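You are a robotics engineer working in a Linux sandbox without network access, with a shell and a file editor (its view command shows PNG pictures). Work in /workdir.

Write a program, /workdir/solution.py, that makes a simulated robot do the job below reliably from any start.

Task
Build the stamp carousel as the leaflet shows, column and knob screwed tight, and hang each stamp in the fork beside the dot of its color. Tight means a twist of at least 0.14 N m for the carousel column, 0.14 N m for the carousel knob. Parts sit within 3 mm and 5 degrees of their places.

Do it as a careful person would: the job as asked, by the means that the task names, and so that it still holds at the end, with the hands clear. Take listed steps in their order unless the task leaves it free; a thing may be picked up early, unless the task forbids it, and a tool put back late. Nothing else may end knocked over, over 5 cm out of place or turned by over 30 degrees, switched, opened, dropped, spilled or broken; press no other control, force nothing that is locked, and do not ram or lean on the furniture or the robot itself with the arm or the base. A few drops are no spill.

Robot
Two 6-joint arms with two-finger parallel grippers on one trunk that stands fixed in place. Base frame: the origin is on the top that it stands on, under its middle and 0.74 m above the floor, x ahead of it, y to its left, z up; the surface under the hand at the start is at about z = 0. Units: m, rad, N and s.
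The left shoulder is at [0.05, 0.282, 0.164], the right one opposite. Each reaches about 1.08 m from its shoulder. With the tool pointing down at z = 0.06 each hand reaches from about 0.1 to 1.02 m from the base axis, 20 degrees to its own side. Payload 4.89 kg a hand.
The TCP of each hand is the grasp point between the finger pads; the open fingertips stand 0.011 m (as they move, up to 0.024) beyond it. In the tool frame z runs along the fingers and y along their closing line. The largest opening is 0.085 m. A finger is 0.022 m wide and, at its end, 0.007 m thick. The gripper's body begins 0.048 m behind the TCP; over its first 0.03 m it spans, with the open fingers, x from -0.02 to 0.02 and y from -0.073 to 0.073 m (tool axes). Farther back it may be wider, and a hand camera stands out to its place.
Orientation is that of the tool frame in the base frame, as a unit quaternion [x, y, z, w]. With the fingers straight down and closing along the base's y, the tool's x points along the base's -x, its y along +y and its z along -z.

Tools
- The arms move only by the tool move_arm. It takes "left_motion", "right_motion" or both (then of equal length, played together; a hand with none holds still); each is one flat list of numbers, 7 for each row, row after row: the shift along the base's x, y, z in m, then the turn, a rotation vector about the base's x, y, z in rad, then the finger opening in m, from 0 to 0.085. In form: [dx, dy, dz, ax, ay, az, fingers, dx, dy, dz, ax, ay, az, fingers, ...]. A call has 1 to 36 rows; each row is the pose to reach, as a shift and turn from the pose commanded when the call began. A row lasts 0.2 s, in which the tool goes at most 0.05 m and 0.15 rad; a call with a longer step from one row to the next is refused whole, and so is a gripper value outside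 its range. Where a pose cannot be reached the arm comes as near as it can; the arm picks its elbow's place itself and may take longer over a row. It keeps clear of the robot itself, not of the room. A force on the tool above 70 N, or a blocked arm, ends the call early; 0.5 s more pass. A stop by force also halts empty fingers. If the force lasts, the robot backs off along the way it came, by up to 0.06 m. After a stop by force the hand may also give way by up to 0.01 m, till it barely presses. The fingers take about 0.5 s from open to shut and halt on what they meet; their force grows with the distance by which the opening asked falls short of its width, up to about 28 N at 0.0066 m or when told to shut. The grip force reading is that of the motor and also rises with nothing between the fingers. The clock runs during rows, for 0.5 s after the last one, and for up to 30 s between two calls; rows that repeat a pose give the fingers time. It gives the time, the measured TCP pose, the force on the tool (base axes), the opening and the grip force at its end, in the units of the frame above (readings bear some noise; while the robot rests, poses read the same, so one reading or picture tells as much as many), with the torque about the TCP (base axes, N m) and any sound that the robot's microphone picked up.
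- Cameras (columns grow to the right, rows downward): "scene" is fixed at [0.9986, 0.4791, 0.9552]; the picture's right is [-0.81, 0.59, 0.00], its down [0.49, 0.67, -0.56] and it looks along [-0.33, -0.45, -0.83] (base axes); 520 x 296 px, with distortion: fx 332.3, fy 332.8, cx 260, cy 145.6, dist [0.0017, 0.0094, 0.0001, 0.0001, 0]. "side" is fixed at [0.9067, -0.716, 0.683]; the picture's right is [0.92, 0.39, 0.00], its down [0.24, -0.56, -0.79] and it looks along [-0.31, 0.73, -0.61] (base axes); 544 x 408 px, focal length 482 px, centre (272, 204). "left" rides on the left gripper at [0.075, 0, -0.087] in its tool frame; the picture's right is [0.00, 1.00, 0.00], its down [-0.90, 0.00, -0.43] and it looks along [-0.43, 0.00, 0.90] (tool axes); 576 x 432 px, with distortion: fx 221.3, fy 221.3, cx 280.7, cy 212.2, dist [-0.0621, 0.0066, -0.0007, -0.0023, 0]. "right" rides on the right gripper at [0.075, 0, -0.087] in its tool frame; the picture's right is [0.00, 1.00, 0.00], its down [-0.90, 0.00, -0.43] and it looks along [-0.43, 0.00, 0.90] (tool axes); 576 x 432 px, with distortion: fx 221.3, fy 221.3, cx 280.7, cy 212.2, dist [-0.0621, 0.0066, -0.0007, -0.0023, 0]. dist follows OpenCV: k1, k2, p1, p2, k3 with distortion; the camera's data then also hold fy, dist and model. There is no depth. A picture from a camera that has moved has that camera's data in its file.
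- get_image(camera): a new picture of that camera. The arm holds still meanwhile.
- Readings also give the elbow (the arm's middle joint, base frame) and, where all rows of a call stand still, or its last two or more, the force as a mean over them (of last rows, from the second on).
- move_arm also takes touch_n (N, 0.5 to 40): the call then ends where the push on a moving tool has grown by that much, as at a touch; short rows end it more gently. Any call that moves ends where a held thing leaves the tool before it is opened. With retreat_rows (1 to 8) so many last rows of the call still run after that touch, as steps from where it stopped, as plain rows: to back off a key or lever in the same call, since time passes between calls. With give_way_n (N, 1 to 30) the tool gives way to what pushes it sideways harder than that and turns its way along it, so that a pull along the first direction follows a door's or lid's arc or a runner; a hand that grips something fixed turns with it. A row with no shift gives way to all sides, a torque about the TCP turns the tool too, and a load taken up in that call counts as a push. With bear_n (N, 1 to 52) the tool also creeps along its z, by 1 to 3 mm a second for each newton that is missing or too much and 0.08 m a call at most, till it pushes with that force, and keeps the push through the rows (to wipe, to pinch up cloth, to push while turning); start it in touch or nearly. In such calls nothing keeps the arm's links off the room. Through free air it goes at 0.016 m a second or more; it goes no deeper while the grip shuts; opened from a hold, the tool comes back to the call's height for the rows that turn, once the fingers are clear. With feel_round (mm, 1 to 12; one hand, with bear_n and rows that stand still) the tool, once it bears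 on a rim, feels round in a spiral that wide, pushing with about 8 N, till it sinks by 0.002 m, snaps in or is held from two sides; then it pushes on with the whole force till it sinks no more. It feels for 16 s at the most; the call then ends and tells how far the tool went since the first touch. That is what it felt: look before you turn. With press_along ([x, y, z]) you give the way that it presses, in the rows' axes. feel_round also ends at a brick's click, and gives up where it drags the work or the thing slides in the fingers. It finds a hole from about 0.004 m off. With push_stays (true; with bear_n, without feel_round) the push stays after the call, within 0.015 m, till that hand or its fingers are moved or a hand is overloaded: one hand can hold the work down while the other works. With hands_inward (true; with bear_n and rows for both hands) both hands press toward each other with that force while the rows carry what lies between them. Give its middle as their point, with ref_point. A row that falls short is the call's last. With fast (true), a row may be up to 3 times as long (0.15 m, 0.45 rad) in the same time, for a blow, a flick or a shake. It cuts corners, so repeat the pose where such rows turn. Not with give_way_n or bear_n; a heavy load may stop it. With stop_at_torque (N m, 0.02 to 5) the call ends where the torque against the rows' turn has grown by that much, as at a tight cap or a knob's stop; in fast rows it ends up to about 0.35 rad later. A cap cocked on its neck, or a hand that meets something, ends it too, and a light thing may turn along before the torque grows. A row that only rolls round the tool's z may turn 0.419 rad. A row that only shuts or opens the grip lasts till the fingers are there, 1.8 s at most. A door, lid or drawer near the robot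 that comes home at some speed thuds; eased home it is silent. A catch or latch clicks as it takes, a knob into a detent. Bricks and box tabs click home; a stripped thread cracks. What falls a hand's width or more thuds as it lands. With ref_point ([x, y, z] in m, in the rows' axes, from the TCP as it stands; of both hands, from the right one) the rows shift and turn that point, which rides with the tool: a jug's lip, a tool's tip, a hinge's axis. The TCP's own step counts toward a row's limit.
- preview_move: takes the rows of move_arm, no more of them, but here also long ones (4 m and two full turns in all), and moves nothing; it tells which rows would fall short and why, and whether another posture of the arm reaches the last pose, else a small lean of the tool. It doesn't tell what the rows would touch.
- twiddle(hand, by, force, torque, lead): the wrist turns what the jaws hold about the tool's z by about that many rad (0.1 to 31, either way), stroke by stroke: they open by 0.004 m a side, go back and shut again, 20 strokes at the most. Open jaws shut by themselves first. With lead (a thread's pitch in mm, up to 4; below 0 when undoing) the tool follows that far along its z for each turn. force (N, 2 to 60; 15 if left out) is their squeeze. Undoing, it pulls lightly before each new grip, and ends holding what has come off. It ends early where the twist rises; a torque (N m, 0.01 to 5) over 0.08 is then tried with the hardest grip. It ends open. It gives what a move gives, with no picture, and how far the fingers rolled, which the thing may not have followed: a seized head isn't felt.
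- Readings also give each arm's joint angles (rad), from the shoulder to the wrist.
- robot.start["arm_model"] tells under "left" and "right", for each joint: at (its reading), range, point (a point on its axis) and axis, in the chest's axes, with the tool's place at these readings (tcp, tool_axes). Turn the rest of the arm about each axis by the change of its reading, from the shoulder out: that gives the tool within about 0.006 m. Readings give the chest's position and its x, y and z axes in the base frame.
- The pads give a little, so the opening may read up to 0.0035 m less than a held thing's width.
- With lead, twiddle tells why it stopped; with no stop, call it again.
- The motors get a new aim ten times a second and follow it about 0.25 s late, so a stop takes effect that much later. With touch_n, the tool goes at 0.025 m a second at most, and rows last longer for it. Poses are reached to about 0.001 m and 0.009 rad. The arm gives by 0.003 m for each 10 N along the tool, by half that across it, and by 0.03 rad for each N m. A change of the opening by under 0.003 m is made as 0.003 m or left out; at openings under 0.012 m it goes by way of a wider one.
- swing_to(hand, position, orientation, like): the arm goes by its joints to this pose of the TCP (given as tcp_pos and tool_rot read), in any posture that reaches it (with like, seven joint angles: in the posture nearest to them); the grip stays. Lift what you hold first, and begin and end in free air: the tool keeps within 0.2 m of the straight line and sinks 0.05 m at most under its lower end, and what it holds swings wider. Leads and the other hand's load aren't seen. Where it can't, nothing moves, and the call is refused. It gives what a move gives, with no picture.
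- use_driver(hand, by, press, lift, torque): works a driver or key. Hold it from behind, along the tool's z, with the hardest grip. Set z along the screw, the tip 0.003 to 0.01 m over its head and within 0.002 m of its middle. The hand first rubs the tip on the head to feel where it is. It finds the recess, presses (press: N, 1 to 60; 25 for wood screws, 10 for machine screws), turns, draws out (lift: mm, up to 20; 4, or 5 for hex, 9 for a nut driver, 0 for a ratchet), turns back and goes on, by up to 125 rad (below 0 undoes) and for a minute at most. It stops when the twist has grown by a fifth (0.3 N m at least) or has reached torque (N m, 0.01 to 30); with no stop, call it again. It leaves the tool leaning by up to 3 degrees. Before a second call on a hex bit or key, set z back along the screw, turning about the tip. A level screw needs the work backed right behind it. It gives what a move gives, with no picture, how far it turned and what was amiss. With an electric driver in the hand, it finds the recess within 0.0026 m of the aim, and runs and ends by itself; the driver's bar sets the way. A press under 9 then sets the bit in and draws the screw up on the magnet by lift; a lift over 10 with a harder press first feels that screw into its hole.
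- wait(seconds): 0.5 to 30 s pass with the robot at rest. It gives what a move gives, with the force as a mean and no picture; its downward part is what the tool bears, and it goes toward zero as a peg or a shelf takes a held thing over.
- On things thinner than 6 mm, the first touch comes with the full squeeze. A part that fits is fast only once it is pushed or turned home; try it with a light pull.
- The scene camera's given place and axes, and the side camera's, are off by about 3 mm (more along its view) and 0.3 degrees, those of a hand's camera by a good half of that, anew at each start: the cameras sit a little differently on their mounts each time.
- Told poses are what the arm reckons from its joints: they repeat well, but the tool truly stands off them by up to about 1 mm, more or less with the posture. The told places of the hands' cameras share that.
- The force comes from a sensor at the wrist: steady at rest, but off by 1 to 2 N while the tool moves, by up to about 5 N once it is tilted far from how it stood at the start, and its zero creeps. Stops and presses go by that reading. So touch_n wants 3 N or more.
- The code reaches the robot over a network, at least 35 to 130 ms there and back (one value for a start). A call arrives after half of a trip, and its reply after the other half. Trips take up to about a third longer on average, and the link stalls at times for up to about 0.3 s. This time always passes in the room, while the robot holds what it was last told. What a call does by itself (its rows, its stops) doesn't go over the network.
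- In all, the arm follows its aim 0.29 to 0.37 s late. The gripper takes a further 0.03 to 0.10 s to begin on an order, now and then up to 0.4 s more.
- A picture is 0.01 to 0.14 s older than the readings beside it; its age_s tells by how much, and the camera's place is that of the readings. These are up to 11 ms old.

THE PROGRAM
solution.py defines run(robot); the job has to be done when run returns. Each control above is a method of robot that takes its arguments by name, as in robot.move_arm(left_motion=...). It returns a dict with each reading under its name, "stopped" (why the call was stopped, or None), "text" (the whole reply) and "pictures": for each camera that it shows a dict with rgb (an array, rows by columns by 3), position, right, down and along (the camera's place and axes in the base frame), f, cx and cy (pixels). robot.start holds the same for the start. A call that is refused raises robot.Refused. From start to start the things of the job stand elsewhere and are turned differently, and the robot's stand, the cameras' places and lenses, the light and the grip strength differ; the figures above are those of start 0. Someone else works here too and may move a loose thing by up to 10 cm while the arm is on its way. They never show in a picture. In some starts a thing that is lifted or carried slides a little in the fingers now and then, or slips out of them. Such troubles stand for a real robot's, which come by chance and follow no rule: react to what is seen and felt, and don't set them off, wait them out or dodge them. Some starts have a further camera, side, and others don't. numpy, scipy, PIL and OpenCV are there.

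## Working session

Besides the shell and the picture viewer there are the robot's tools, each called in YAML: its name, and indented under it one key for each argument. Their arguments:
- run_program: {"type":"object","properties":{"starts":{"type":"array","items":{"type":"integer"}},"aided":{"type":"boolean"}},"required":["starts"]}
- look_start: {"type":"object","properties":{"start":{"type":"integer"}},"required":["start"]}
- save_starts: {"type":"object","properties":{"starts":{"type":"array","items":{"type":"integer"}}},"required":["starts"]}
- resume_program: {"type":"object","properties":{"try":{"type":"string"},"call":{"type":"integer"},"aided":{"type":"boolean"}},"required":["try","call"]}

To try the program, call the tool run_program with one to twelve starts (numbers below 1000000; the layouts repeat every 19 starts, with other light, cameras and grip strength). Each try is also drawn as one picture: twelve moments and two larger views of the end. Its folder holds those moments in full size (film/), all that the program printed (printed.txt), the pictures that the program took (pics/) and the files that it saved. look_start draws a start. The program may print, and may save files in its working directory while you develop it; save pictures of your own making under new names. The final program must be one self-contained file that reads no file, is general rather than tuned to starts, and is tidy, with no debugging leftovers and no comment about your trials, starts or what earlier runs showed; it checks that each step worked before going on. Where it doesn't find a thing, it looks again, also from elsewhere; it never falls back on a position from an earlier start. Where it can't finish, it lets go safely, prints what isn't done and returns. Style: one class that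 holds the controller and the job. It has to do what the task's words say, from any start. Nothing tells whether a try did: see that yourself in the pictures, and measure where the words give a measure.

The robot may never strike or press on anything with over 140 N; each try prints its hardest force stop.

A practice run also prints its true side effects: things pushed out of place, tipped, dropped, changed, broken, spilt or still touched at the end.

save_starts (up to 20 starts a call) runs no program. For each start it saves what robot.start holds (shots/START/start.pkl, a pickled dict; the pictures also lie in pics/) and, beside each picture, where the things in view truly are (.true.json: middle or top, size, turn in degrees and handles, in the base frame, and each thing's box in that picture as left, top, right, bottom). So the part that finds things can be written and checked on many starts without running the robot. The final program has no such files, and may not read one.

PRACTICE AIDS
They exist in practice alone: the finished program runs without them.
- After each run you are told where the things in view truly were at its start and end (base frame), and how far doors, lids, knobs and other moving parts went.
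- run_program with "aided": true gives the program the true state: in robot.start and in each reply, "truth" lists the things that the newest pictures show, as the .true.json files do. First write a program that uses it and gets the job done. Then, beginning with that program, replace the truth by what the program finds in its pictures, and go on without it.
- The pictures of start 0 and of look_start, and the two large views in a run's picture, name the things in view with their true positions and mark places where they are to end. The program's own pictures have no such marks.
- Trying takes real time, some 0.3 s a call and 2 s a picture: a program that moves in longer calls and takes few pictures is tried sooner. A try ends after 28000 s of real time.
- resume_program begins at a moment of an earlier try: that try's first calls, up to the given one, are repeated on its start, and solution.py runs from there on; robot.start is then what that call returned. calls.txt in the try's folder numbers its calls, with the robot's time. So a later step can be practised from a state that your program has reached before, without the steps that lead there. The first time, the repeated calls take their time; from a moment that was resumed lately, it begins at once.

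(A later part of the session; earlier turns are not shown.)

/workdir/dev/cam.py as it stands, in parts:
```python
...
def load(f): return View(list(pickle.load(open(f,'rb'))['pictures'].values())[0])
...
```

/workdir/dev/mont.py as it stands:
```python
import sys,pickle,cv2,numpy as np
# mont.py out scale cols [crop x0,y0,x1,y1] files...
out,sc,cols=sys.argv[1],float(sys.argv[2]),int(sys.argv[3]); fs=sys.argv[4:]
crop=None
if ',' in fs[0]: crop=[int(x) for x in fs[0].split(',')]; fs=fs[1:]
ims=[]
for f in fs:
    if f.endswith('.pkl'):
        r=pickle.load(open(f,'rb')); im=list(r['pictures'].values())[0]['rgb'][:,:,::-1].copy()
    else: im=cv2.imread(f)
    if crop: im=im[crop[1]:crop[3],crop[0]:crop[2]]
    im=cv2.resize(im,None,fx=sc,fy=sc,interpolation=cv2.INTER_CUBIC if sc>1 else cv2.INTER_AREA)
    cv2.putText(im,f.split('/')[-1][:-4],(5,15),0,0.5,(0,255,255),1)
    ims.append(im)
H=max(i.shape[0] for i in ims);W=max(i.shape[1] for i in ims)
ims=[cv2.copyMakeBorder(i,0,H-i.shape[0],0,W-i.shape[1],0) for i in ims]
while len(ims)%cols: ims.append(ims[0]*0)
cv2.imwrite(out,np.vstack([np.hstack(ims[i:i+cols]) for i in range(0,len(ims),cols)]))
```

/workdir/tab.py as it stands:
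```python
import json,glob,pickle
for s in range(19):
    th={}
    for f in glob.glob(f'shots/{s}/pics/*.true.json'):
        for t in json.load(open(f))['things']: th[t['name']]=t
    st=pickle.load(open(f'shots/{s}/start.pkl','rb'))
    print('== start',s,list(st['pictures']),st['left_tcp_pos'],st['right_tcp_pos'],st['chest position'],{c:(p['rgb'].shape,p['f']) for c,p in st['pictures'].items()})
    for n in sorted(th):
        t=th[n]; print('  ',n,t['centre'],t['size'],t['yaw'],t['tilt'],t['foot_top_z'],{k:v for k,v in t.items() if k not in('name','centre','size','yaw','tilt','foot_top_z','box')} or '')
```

```bash
cd /workdir && python dev/mont.py /tmp/m.png 0.8 3 runs/009_start20/left{0,1,2,3,4}.pkl runs/009_start20/right{0,2,3,4}.pkl; cat runs/013_start4/solution.py | tail -50; python tab.py | grep -E "==|column|knob|foot|leaflet" | cut -c1-150
```

```text
            if m==n: rows+=[rows[-1]]*hold
            s.last=s.r.move_arm(**{h+'_motion':[float(x) for r in rows for x in r]},**kw)
            if show or 'out of reach' in s.last['text']: print(s.last['text'])
            if s.last['stopped']: break
            d=d*(n-m)/n; rv=rv*(n-m)/n; n-=m
        return s.last
    def snap(s,c,name):
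        r=s.r.get_image(camera=c)
        pickle.dump(r,open(name+'.pkl','wb'))
        return r
    def campose(s,h,target,dist,R):
        al=R@np.array([-.43,0,.903]); c=np.array(target)-al*dist
        return c-R@np.array([.075,0,-.087])
    def brief(s,h,tag=''):
        r=s.last
        print(tag,r['time'],r[h+'_tcp_pos'],'F',r[h+'_ft_force'],'M',r[h+'_moment'],'op',r[h+'_opening'],r[h+'_grasp_force'],'j7',r[h+'_joint angles'][6],r['stopped'])
        for l in r['text'].split('\n'):
            if not any(l.startswith(x) for x in('time','left_','right_','chest','left joints','right joints')): print('   >',l)
    def truth(s,*names,cam='side'):
        r=s.r.get_image(camera=cam); T={t['name'].split()[-1] if 'carousel' in t['name'] else t['name'].split()[0]:t for t in r['truth'] if 'tray' not in t['name']}
        for n in names:
            if n in T: print('   T',n,{k:v for k,v in T[n].items() if k not in('name','size','box')})
        return T
def run(robot):
    robot.start=robot.wait(seconds=.5)
    c=Ctl(robot); h='left'
    def wrap(a): return (a+np.pi)%(2*np.pi)-np.pi
    def goy(h,p,yaw):
        s=1 if h=='left' else -1
        p0,R=c.pose(h); y0=np.arctan2(-R[1,0],-R[0,0]); j=c.last[h+'_joint angles']
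        def th(p): 
            d=p[:2]-[.06,s*.42]; return np.arctan2(d[1],d[0])+s*np.arcsin(.134/np.linalg.norm(d))
        j7=s*wrap(yaw-th(np.array(p))); j7=np.clip(j7,-3.04,3.04)
        turn=s*(j7-j[6])+th(np.array(p))-th(p0)
        c.go(h,p,rv=[0,0,turn])
    order=['draft','posted','entered','overdue','filed','void','paid','copy']
    goy(h,[.5,.3,.22],0)
    for n in ['paid','draft','entered','filed','copy','posted','overdue','void']:
        T=c.truth(); t=T[n]; W=T['wheel']; p=np.array(t['centre']); z0=t['foot_top_z'][0]
        hh='left' if p[1]>0 else 'right'
        if hh!=h: goy(h,[.5,.35 if h=='left' else -.35,.25],0); h=hh
        lab=np.radians(t['yaw']-90); fk=np.radians(W['yaw']+45*order.index(n)); u=np.array([np.cos(fk),np.sin(fk),0]); A=np.array(W['centre'])*[1,1,0]
        c.op[h]=.038
        goy(h,[p[0],p[1],.22],lab); c.go(h,[p[0],p[1],z0+.125]); c.snap(h,'e0'+n); c.go(h,[p[0],p[1],z0+.069]); c.go(h,op=0,hold=1); c.brief(h,'grip')
        c.go(h,[p[0],p[1],.22]); goy(h,A+u*.105+[0,0,.22],fk); c.go(h,A+u*.105+[0,0,.130]); c.snap(h,'e1'+n)
        c.go(h,A+u*.0665+[0,0,.130],v=.01); c.go(h,A+u*.0665+[0,0,.1215],v=.005); c.brief(h,'in'); c.truth(n,'wheel',cam=h)
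        c.go(h,op=.034,hold=2); c.go(h,A+u*.0665+[0,0,.22]); T=c.truth(n,'wheel')
        if n in T: d=np.array(T[n]['centre'])-T['wheel']['centre']; print(n,'r',np.hypot(*d[:2]),'ang',np.degrees(np.arctan2(d[1],d[0])),'yaw-90',T[n]['yaw']-90,'fork',T['wheel']['yaw']+45*order.index(n))
        goy(h,[.5,.25 if h=='left' else -.25,.22],0)
    goy(h,A+[0,0,.22],0); c.snap(h,'f0'); c.snap('side','f1')
== start 0 ['scene', 'right', 'left', 'side'] [0.5012, 0.2519, 0.3273] [0.5473, -0.1227, 0.3088] [-0.0001, 0.0001, 0.1641] {'scene': ((296, 520, 3), 3
   carousel column [0.456, 0.303, 0.014] [0.028, 0.028, 0.096] -145.0 95 [-0.009, 0.036] 
   carousel foot [0.512, 0.052, 0.016] [0.132, 0.132, 0.031] 146.0 0 [0.0, 0.031] 
   carousel knob [0.46, 0.382, 0.014] [0.03, 0.03, 0.02] 87.0 0 [0.004, 0.024] 
   carousel leaflet [0.202, 0.064, 0.133] [0.42, 0.193, 0.265] 78.0 0 [0.0, 0.265] 
== start 1 ['scene', 'right', 'left', 'side'] [0.5775, 0.3812, 0.2888] [0.6107, -0.1692, 0.2416] [-0.0001, 0.0001, 0.164] {'scene': ((296, 520, 3), 39
   carousel column [0.456, 0.273, 0.014] [0.028, 0.028, 0.096] -71.0 95 [-0.009, 0.036] 
   carousel foot [0.469, 0.036, 0.016] [0.132, 0.132, 0.031] 50.0 0 [0.0, 0.031] 
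   carousel knob [0.501, 0.366, 0.014] [0.03, 0.03, 0.02] -65.0 0 [0.004, 0.024] 
   carousel leaflet [0.21, -0.036, 0.133] [0.42, 0.193, 0.265] 102.0 0 [0.0, 0.265] 
== start 2 ['scene', 'right', 'left', 'side'] [0.5196, 0.2115, 0.34] [0.5425, -0.1438, 0.3406] [-0.0, -0.0, 0.164] {'scene': ((296, 520, 3), 310.6), '
   carousel column [0.425, 0.249, 0.052] [0.028, 0.028, 0.096] 94.0 0 [0.004, 0.101] 
   carousel foot [0.478, 0.022, 0.016] [0.132, 0.132, 0.031] 19.0 0 [0.0, 0.031] 
   carousel knob [0.427, 0.347, 0.014] [0.03, 0.03, 0.02] -144.0 0 [0.004, 0.024] 
   carousel leaflet [0.191, -0.034, 0.133] [0.42, 0.193, 0.265] 89.0 0 [0.0, 0.265] 
== start 3 ['scene', 'right', 'left', 'side'] [0.6252, 0.3395, 0.3313] [0.5357, -0.1668, 0.2703] [-0.0001, 0.0001, 0.164] {'scene': ((296, 520, 3), 30
   carousel column [0.452, 0.318, 0.017] [0.028, 0.028, 0.096] -171.0 92 [0.001, 0.033] 
   carousel foot [0.519, 0.061, 0.016] [0.132, 0.132, 0.031] -179.0 0 [0.0, 0.031] 
   carousel knob [0.498, 0.376, 0.014] [0.03, 0.03, 0.02] -135.0 0 [0.004, 0.024] 
   carousel leaflet [0.192, 0.058, 0.133] [0.42, 0.193, 0.265] 85.0 0 [0.0, 0.265] 
== start 4 ['scene', 'right', 'left', 'side'] [0.5894, 0.41, 0.2655] [0.5418, -0.1435, 0.3171] [-0.0002, -0.0001, 0.164] {'scene': ((296, 520, 3), 398
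   carousel column [0.475, 0.3, 0.052] [0.028, 0.028, 0.096] 90.0 0 [0.004, 0.101] 
   carousel foot [0.546, 0.061, 0.016] [0.132, 0.132, 0.031] 80.0 0 [0.0, 0.031] 
   carousel knob [0.455, 0.363, 0.014] [0.03, 0.03, 0.02] -22.0 0 [0.004, 0.024] 
   carousel leaflet [0.211, 0.007, 0.133] [0.42, 0.193, 0.265] 74.0 0 [0.0, 0.265] 
== start 5 ['scene', 'right', 'left', 'side'] [0.5582, 0.2653, 0.2406] [0.5306, -0.1823, 0.3319] [-0.0001, -0.0001, 0.164] {'scene': ((296, 520, 3), 3
   carousel column [0.502, 0.321, 0.014] [0.028, 0.028, 0.096] 38.0 95 [-0.009, 0.036] 
   carousel foot [0.542, 0.064, 0.016] [0.132, 0.132, 0.031] -86.0 0 [0.0, 0.031] 
   carousel knob [0.446, 0.461, 0.01] [0.03, 0.03, 0.02] 165.0 0 [0.0, 0.02] 
   carousel leaflet [0.21, 0.031, 0.133] [0.42, 0.193, 0.265] 87.0 0 [0.0, 0.265] 
== start 6 ['scene', 'right', 'left', 'side'] [0.7001, 0.3732, 0.2441] [0.5336, -0.1734, 0.325] [0.0001, 0.0, 0.164] {'scene': ((296, 520, 3), 398.5),
   carousel column [0.487, 0.294, 0.014] [0.028, 0.028, 0.096] 105.0 95 [-0.008, 0.036] 
   carousel foot [0.502, 0.06, 0.016] [0.132, 0.132, 0.031] -119.0 0 [0.0, 0.031] 
   carousel knob [0.455, 0.402, 0.014] [0.03, 0.03, 0.02] 159.0 0 [0.004, 0.024] 
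== start 7 ['scene', 'right', 'left', 'side'] [0.6742, 0.3085, 0.2824] [0.604, -0.1632, 0.2999] [-0.0, -0.0002, 0.164] {'scene': ((296, 520, 3), 314.3
   carousel column [0.506, 0.273, 0.014] [0.028, 0.028, 0.096] -69.0 96 [-0.005, 0.033] 
   carousel foot [0.544, 0.02, 0.016] [0.132, 0.132, 0.031] -91.0 0 [0.0, 0.031] 
   carousel knob [0.519, 0.377, 0.014] [0.03, 0.03, 0.02] -17.0 0 [0.004, 0.024] 
== start 8 ['scene', 'right', 'left', 'side'] [0.6113, 0.316, 0.2511] [0.6168, -0.2266, 0.2501] [-0.0, -0.0001, 0.1642] {'scene': ((296, 520, 3), 398.
   carousel column [0.47, 0.295, 0.052] [0.028, 0.028, 0.096] 89.0 0 [0.004, 0.101] 
   carousel foot [0.498, 0.046, 0.016] [0.132, 0.132, 0.031] 59.0 0 [0.0, 0.031] 
   carousel knob [0.514, 0.344, 0.014] [0.03, 0.03, 0.02] 5.0 0 [0.004, 0.024] 
== start 9 ['scene', 'right', 'left', 'side'] [0.5454, 0.2602, 0.2412] [0.586, -0.25, 0.347] [0.0, -0.0, 0.1641] {'scene': ((296, 520, 3), 369.3), 'ri
   carousel column [0.427, 0.29, 0.014] [0.028, 0.028, 0.096] 172.0 95 [-0.009, 0.036] 
   carousel foot [0.458, -0.011, 0.016] [0.132, 0.132, 0.031] -137.0 0 [0.0, 0.031] 
   carousel knob [0.404, 0.401, 0.01] [0.03, 0.03, 0.02] 149.0 0 [0.0, 0.02] 
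   carousel leaflet [0.204, 0.054, 0.133] [0.42, 0.193, 0.265] 86.0 0 [0.0, 0.265] 
== start 10 ['scene', 'right', 'left', 'side'] [0.6035, 0.303, 0.3442] [0.5322, -0.1769, 0.3038] [-0.0001, -0.0, 0.1641] {'scene': ((296, 520, 3), 398
   carousel column [0.431, 0.306, 0.019] [0.028, 0.028, 0.096] 57.0 89 [0.004, 0.033] 
   carousel foot [0.486, 0.052, 0.016] [0.132, 0.132, 0.031] -92.0 0 [0.0, 0.031] 
   carousel knob [0.486, 0.334, 0.014] [0.03, 0.03, 0.02] 61.0 0 [0.004, 0.024] 
   carousel leaflet [0.205, -0.028, 0.133] [0.42, 0.193, 0.265] 80.0 0 [0.0, 0.265] 
== start 11 ['scene', 'right', 'left', 'side'] [0.6031, 0.2717, 0.2863] [0.546, -0.1299, 0.2778] [-0.0001, 0.0, 0.1641] {'scene': ((296, 520, 3), 398.
   carousel column [0.502, 0.283, 0.014] [0.028, 0.028, 0.096] 178.0 95 [-0.009, 0.036] 
   carousel foot [0.486, 0.049, 0.016] [0.132, 0.132, 0.031] 29.0 0 [0.0, 0.031] 
   carousel knob [0.522, 0.351, 0.014] [0.03, 0.03, 0.02] 107.0 0 [0.004, 0.024] 
   carousel leaflet [0.199, 0.042, 0.133] [0.42, 0.193, 0.265] 77.0 0 [0.0, 0.265] 
== start 12 ['scene', 'right', 'left', 'side'] [0.5025, 0.25, 0.2797] [0.541, -0.1501, 0.3423] [-0.0, -0.0, 0.1642] {'scene': ((296, 520, 3), 347.0), 
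   carousel column [0.428, 0.263, 0.014] [0.028, 0.028, 0.096] 54.0 95 [-0.009, 0.036] 
   carousel foot [0.49, 0.0, 0.016] [0.132, 0.132, 0.031] -3.0 0 [0.0, 0.031] 
   carousel knob [0.472, 0.409, 0.01] [0.03, 0.03, 0.02] -1.0 0 [0.0, 0.02] 
   carousel leaflet [0.181, 0.006, 0.133] [0.42, 0.193, 0.265] 92.0 0 [0.0, 0.265] 
== start 13 ['scene', 'right', 'left', 'side'] [0.5188, 0.2131, 0.2412] [0.4347, -0.1906, 0.2755] [0.0001, -0.0001, 0.164] {'scene': ((296, 520, 3), 3
   carousel column [0.176, 0.138, 0.014] [0.028, 0.028, 0.096] -94.0 96 [-0.005, 0.033] 
   carousel foot [0.374, -0.038, 0.016] [0.132, 0.132, 0.031] 25.0 0 [0.0, 0.031] 
   carousel knob [0.064, 0.218, 0.01] [0.03, 0.03, 0.02] -93.0 0 [0.0, 0.02] 
   carousel leaflet [0.176, -0.235, 0.133] [0.42, 0.193, 0.265] 145.0 0 [0.0, 0.265] 
== start 14 ['scene', 'right', 'left', 'side'] [0.4885, 0.2764, 0.316] [0.5913, -0.1599, 0.3189] [-0.0, 0.0001, 0.164] {'scene': ((296, 520, 3), 398.5
   carousel column [0.508, 0.321, 0.014] [0.028, 0.028, 0.096] -48.0 95 [-0.009, 0.036] 
   carousel foot [0.486, 0.041, 0.016] [0.132, 0.132, 0.031] -31.0 0 [0.0, 0.031] 
   carousel knob [0.428, 0.456, 0.01] [0.03, 0.03, 0.02] -130.0 0 [0.0, 0.02] 
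   carousel leaflet [0.233, 0.128, 0.133] [0.42, 0.193, 0.265] 102.0 0 [0.0, 0.265] 
== start 15 ['scene', 'right', 'left', 'side'] [0.5288, 0.2867, 0.3043] [0.61, -0.1937, 0.3167] [-0.0, -0.0001, 0.1641] {'scene': ((296, 520, 3), 398.
   carousel column [0.432, 0.335, 0.016] [0.028, 0.028, 0.096] -165.0 93 [0.0, 0.033] 
   carousel foot [0.479, 0.031, 0.016] [0.132, 0.132, 0.031] -161.0 0 [0.0, 0.031] 
   carousel knob [0.45, 0.471, 0.01] [0.03, 0.03, 0.02] 122.0 0 [0.0, 0.02] 
== start 16 ['scene', 'right', 'left', 'side'] [0.6125, 0.2955, 0.3126] [0.5316, -0.1797, 0.2407] [0.0, 0.0001, 0.164] {'scene': ((296, 520, 3), 398.5
   carousel column [0.444, 0.324, 0.017] [0.028, 0.028, 0.096] -143.0 92 [0.001, 0.033] 
   carousel foot [0.508, 0.049, 0.016] [0.132, 0.132, 0.031] -43.0 0 [0.0, 0.031] 
   carousel knob [0.462, 0.384, 0.014] [0.03, 0.03, 0.02] 101.0 0 [0.004, 0.024] 
== start 17 ['scene', 'right', 'left', 'side'] [0.5618, 0.2545, 0.2678] [0.5754, -0.1939, 0.2921] [0.0002, -0.0, 0.164] {'scene': ((296, 520, 3), 356.
   carousel column [0.514, 0.283, 0.014] [0.028, 0.028, 0.096] 51.0 96 [-0.005, 0.033] 
   carousel foot [0.496, 0.047, 0.016] [0.132, 0.132, 0.031] -74.0 0 [0.0, 0.031] 
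   carousel knob [0.455, 0.45, 0.01] [0.03, 0.03, 0.02] -50.0 0 [0.0, 0.02] 
   carousel leaflet [0.233, -0.004, 0.133] [0.42, 0.193, 0.265] 84.0 0 [0.0, 0.265] 
== start 18 ['scene', 'right', 'left', 'side'] [0.5391, 0.1561, 0.3481] [0.5554, -0.2949, 0.3024] [-0.0001, 0.0001, 0.1639] {'scene': ((296, 520, 3), 
   carousel column [0.449, 0.24, 0.014] [0.028, 0.028, 0.096] 92.0 96 [-0.005, 0.033] 
   carousel foot [0.533, -0.033, 0.016] [0.132, 0.132, 0.031] 30.0 0 [0.0, 0.031] 
   carousel knob [0.475, 0.349, 0.01] [0.03, 0.03, 0.02] 43.0 0 [0.0, 0.02] 
   carousel leaflet [0.233, 0.019, 0.133] [0.42, 0.193, 0.265] 79.0 0 [0.0, 0.265] 
```

View /tmp/m.png

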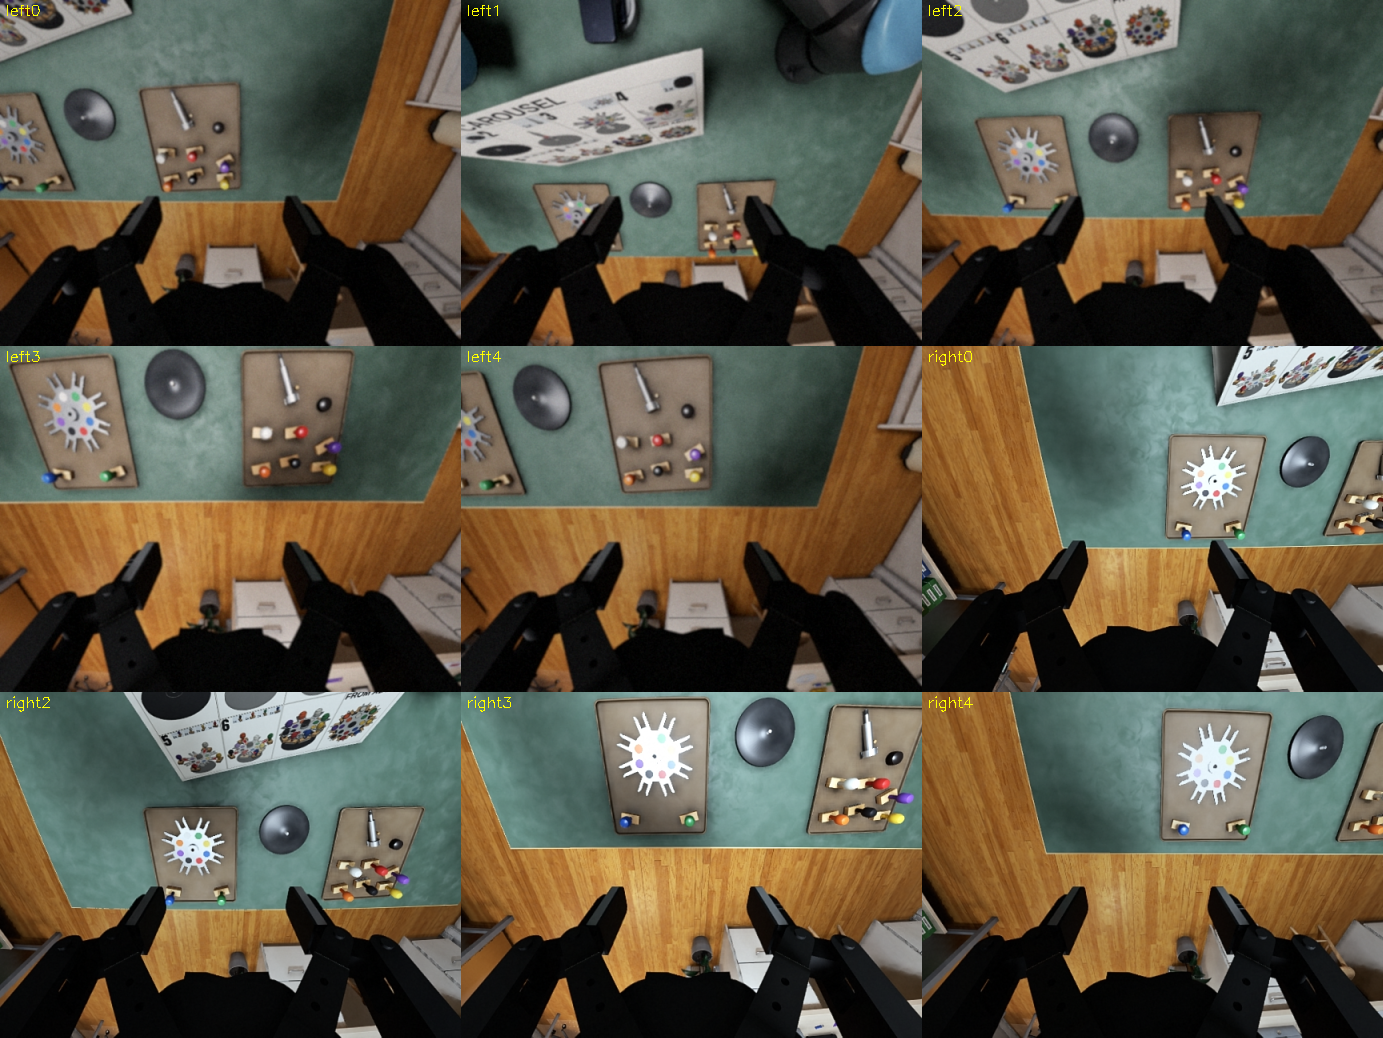

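```bash
cd /workdir && python dev/mont.py /tmp/m.png 0.8 3 runs/005_start0/{c_a,c_b,f_a,k_a,s_a,s_c}.pkl runs/013_start4/{e0paid,e1entered,e1void}.pkl;  python dev/mont.py /tmp/m2.png 0.8 3 runs/006_start4/a{1,2,3}.pkl runs/007_start4/b{1,2,3}.pkl runs/012_start4/d{1,3,4}.pkl
```

```text
(no output)
```

View /tmp/m.png

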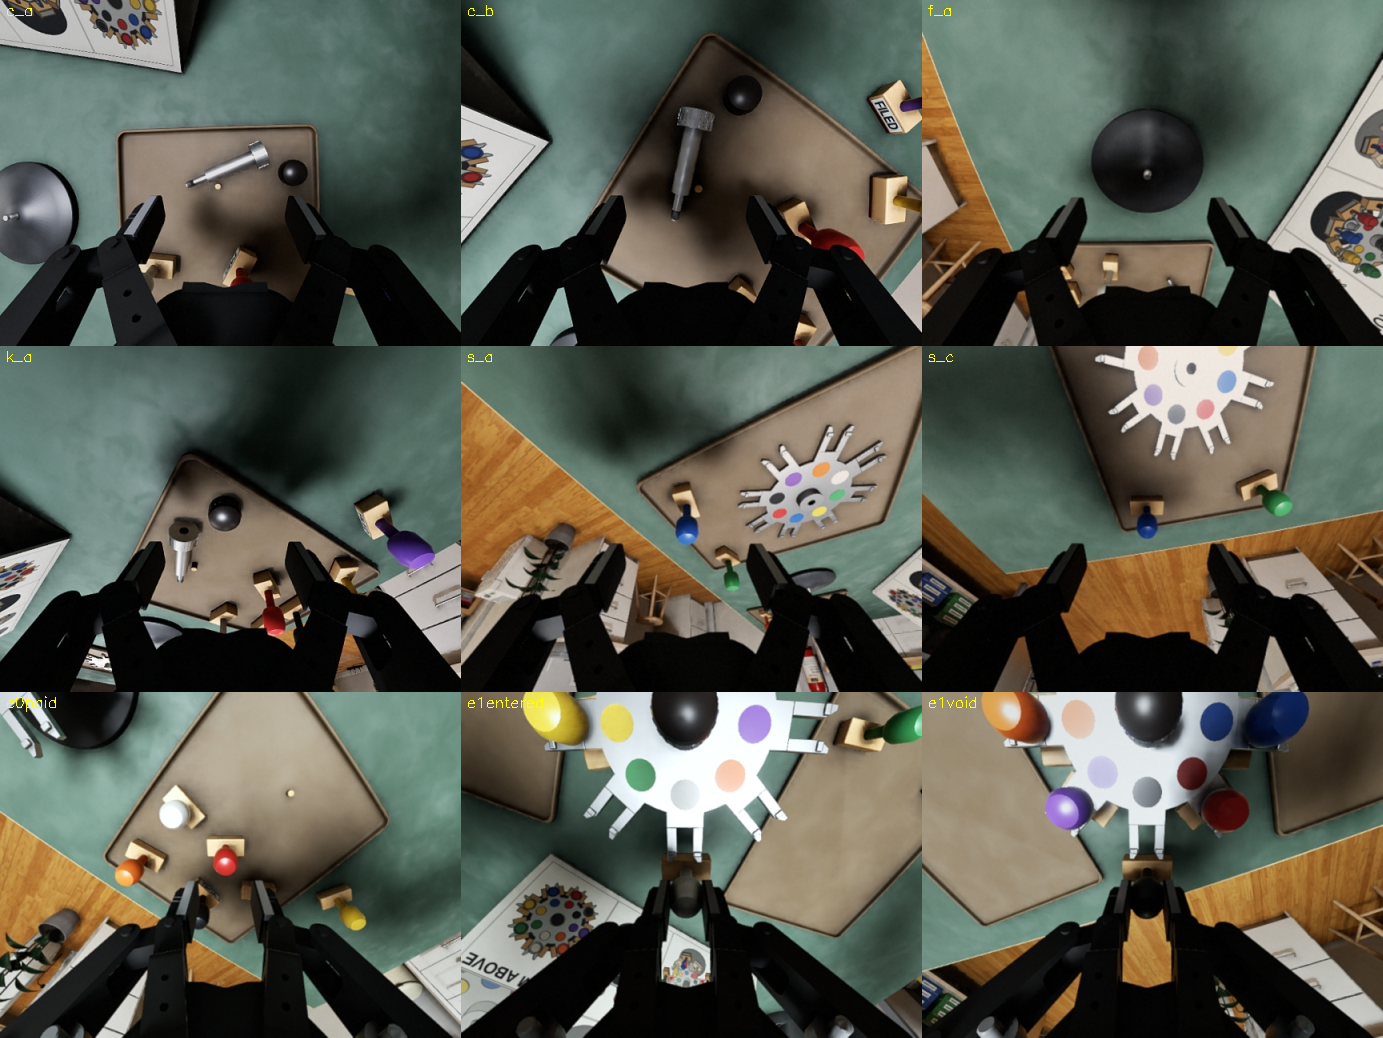

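View /tmp/m2.png

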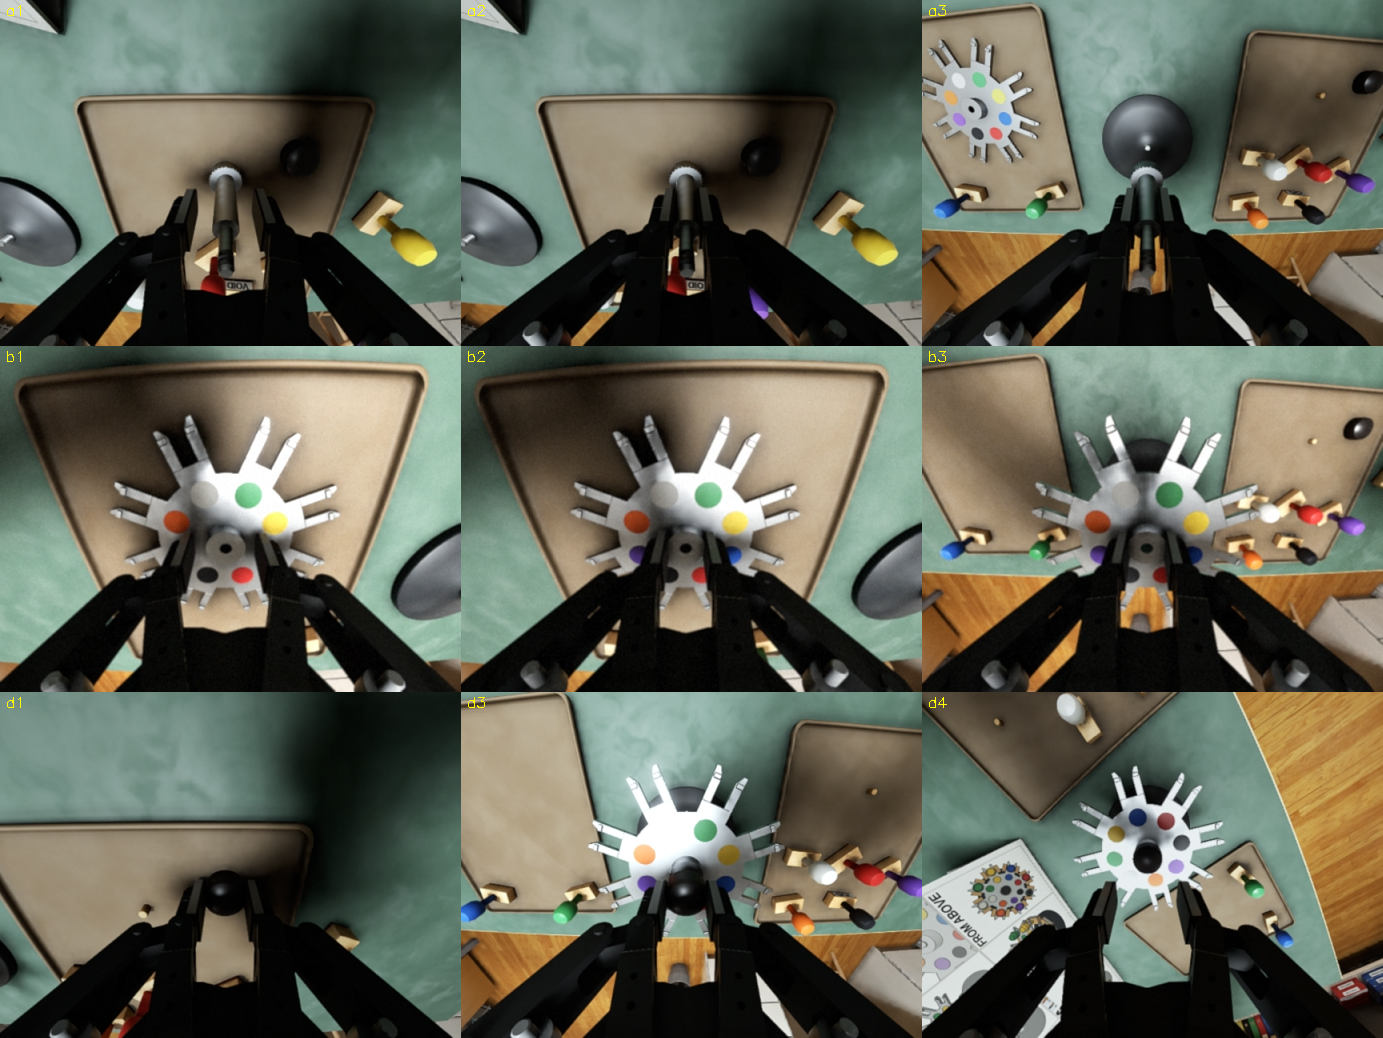

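```bash
cd /workdir && python - <<'E'
import pickle,numpy as np
r=pickle.load(open('runs/009_start20/left2.pkl','rb'))
print(r.keys()); p=r['pictures']['left']; print({k:v for k,v in p.items() if k!='rgb'}); print(r['text'][:600])
for s in (1,2,3,7,13):
    st=pickle.load(open(f'shots/{s}/start.pkl','rb'))
    print(s,{c:(p['rgb'].shape,p['f'],p.get('dist')) for c,p in st['pictures'].items()})
print([k for k in st])
print(st['arm_model']['left'] if 'arm_model' in st else None)
E
python dev/mont.py /tmp/m.png 3 3 170,100,370,280 runs/005_start0/{f_a,f_b,k_a,k_b}.pkl runs/006_start4/a{3,4}.pkl
```

```text
dict_keys(['stopped', 'text', 'taken', 'truth', 'pictures'])
{'position': array([0.3461, 0.1195, 0.4591]), 'right': array([ 1.6e-03,  1.0e+00, -4.0e-04]), 'down': array([ 0.9061, -0.0013,  0.4231]), 'along': array([ 0.423 , -0.001 , -0.9061]), 'f': 221.3, 'cx': 280.7, 'cy': 212.2, 'fy': 221.3, 'dist': array([-0.0621,  0.0066, -0.0007, -0.0023,  0.    ]), 'model': 'radial', 'age_s': 0.101}
taken
1 {'scene': ((296, 520, 3), 398.5, array([0.0017, 0.0094, 0.0001, 0.0001, 0.    ])), 'right': ((432, 576, 3), 221.3, array([-0.0621,  0.0066, -0.0007, -0.0023,  0.    ])), 'left': ((432, 576, 3), 221.3, array([-0.0621,  0.0066, -0.0007, -0.0023,  0.    ])), 'side': ((408, 544, 3), 560.5, None)}
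2 {'scene': ((296, 520, 3), 310.6, array([0.0017, 0.0094, 0.0001, 0.0001, 0.    ])), 'right': ((432, 576, 3), 221.3, array([-0.0621,  0.0066, -0.0007, -0.0023,  0.    ])), 'left': ((432, 576, 3), 221.3, array([-0.0621,  0.0066, -0.0007, -0.0023,  0.    ])), 'side': ((408, 544, 3), 483.6, None)}
3 {'scene': ((296, 520, 3), 306.9, array([0.0017, 0.0094, 0.0001, 0.0001, 0.    ])), 'right': ((432, 576, 3), 221.3, array([-0.0621,  0.0066, -0.0007, -0.0023,  0.    ])), 'left': ((432, 576, 3), 221.3, array([-0.0621,  0.0066, -0.0007, -0.0023,  0.    ])), 'side': ((408, 544, 3), 560.5, None)}
7 {'scene': ((296, 520, 3), 314.3, array([0.0017, 0.0094, 0.0001, 0.0001, 0.    ])), 'right': ((432, 576, 3), 221.3, array([-0.0621,  0.0066, -0.0007, -0.0023,  0.    ])), 'left': ((432, 576, 3), 221.3, array([-0.0621,  0.0066, -0.0007, -0.0023,  0.    ])), 'side': ((408, 544, 3), 560.5, None)}
13 {'scene': ((296, 520, 3), 398.5, array([0.0017, 0.0094, 0.0001, 0.0001, 0.    ])), 'right': ((432, 576, 3), 221.3, array([-0.0621,  0.0066, -0.0007, -0.0023,  0.    ])), 'left': ((432, 576, 3), 221.3, array([-0.0621,  0.0066, -0.0007, -0.0023,  0.    ])), 'side': ((408, 544, 3), 446.5, None)}
['stopped', 'text', 'time', 'left_tcp_pos', 'left_tool_rot', 'left_ft_force', 'left_moment', 'left_opening', 'left_grasp_force', 'left_joint angles', 'left_elbow', 'right_tcp_pos', 'right_tool_rot', 'right_ft_force', 'right_moment', 'right_opening', 'right_grasp_force', 'right_joint angles', 'right_elbow', 'chest position', 'chest axes', 'pictures', 'arm_model']
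{'at': [0.15446, 0.0178, 0.0, 1.82579, 1.84411, 1.57149, 0.15324], 'range': [[-2.96706, 2.96706], [-1.65806, 1.95477], [0.0, 0.0], [0.03491, 2.86234], [-1.15192, 4.76475], [-2.96706, 2.96706], [-3.05433, 3.05433]], 'point': [[0.06, 0.42, 0.0], [0.0388, 0.2836, 0.0], [0.0388, 0.2836, 0.0], [0.0664, 0.4119, 0.425], [0.4394, 0.3538, 0.3194], [0.4198, 0.2283, 0.3194], [0.5187, 0.213, 0.2194]], 'axis': [[0.0, 0.0, -1.0], [0.1539, 0.9881, 0.0], [0.0, 0.0, 0.0], [0.1539, 0.9881, 0.0], [-0.1539, -0.9881, 0.0], [0.9881, -0.1539, 0.0006], [-0.0007, -0.0006, 1.0]], 'slides': [False, False, False, False, False, False, False], 'tcp': [0.5188, 0.2131, 0.0774], 'tool_axes': [[-1.0, 0.0013, -0.0007], [0.0013, 1.0, 0.0006], [0.0007, 0.0006, -1.0]]}
```

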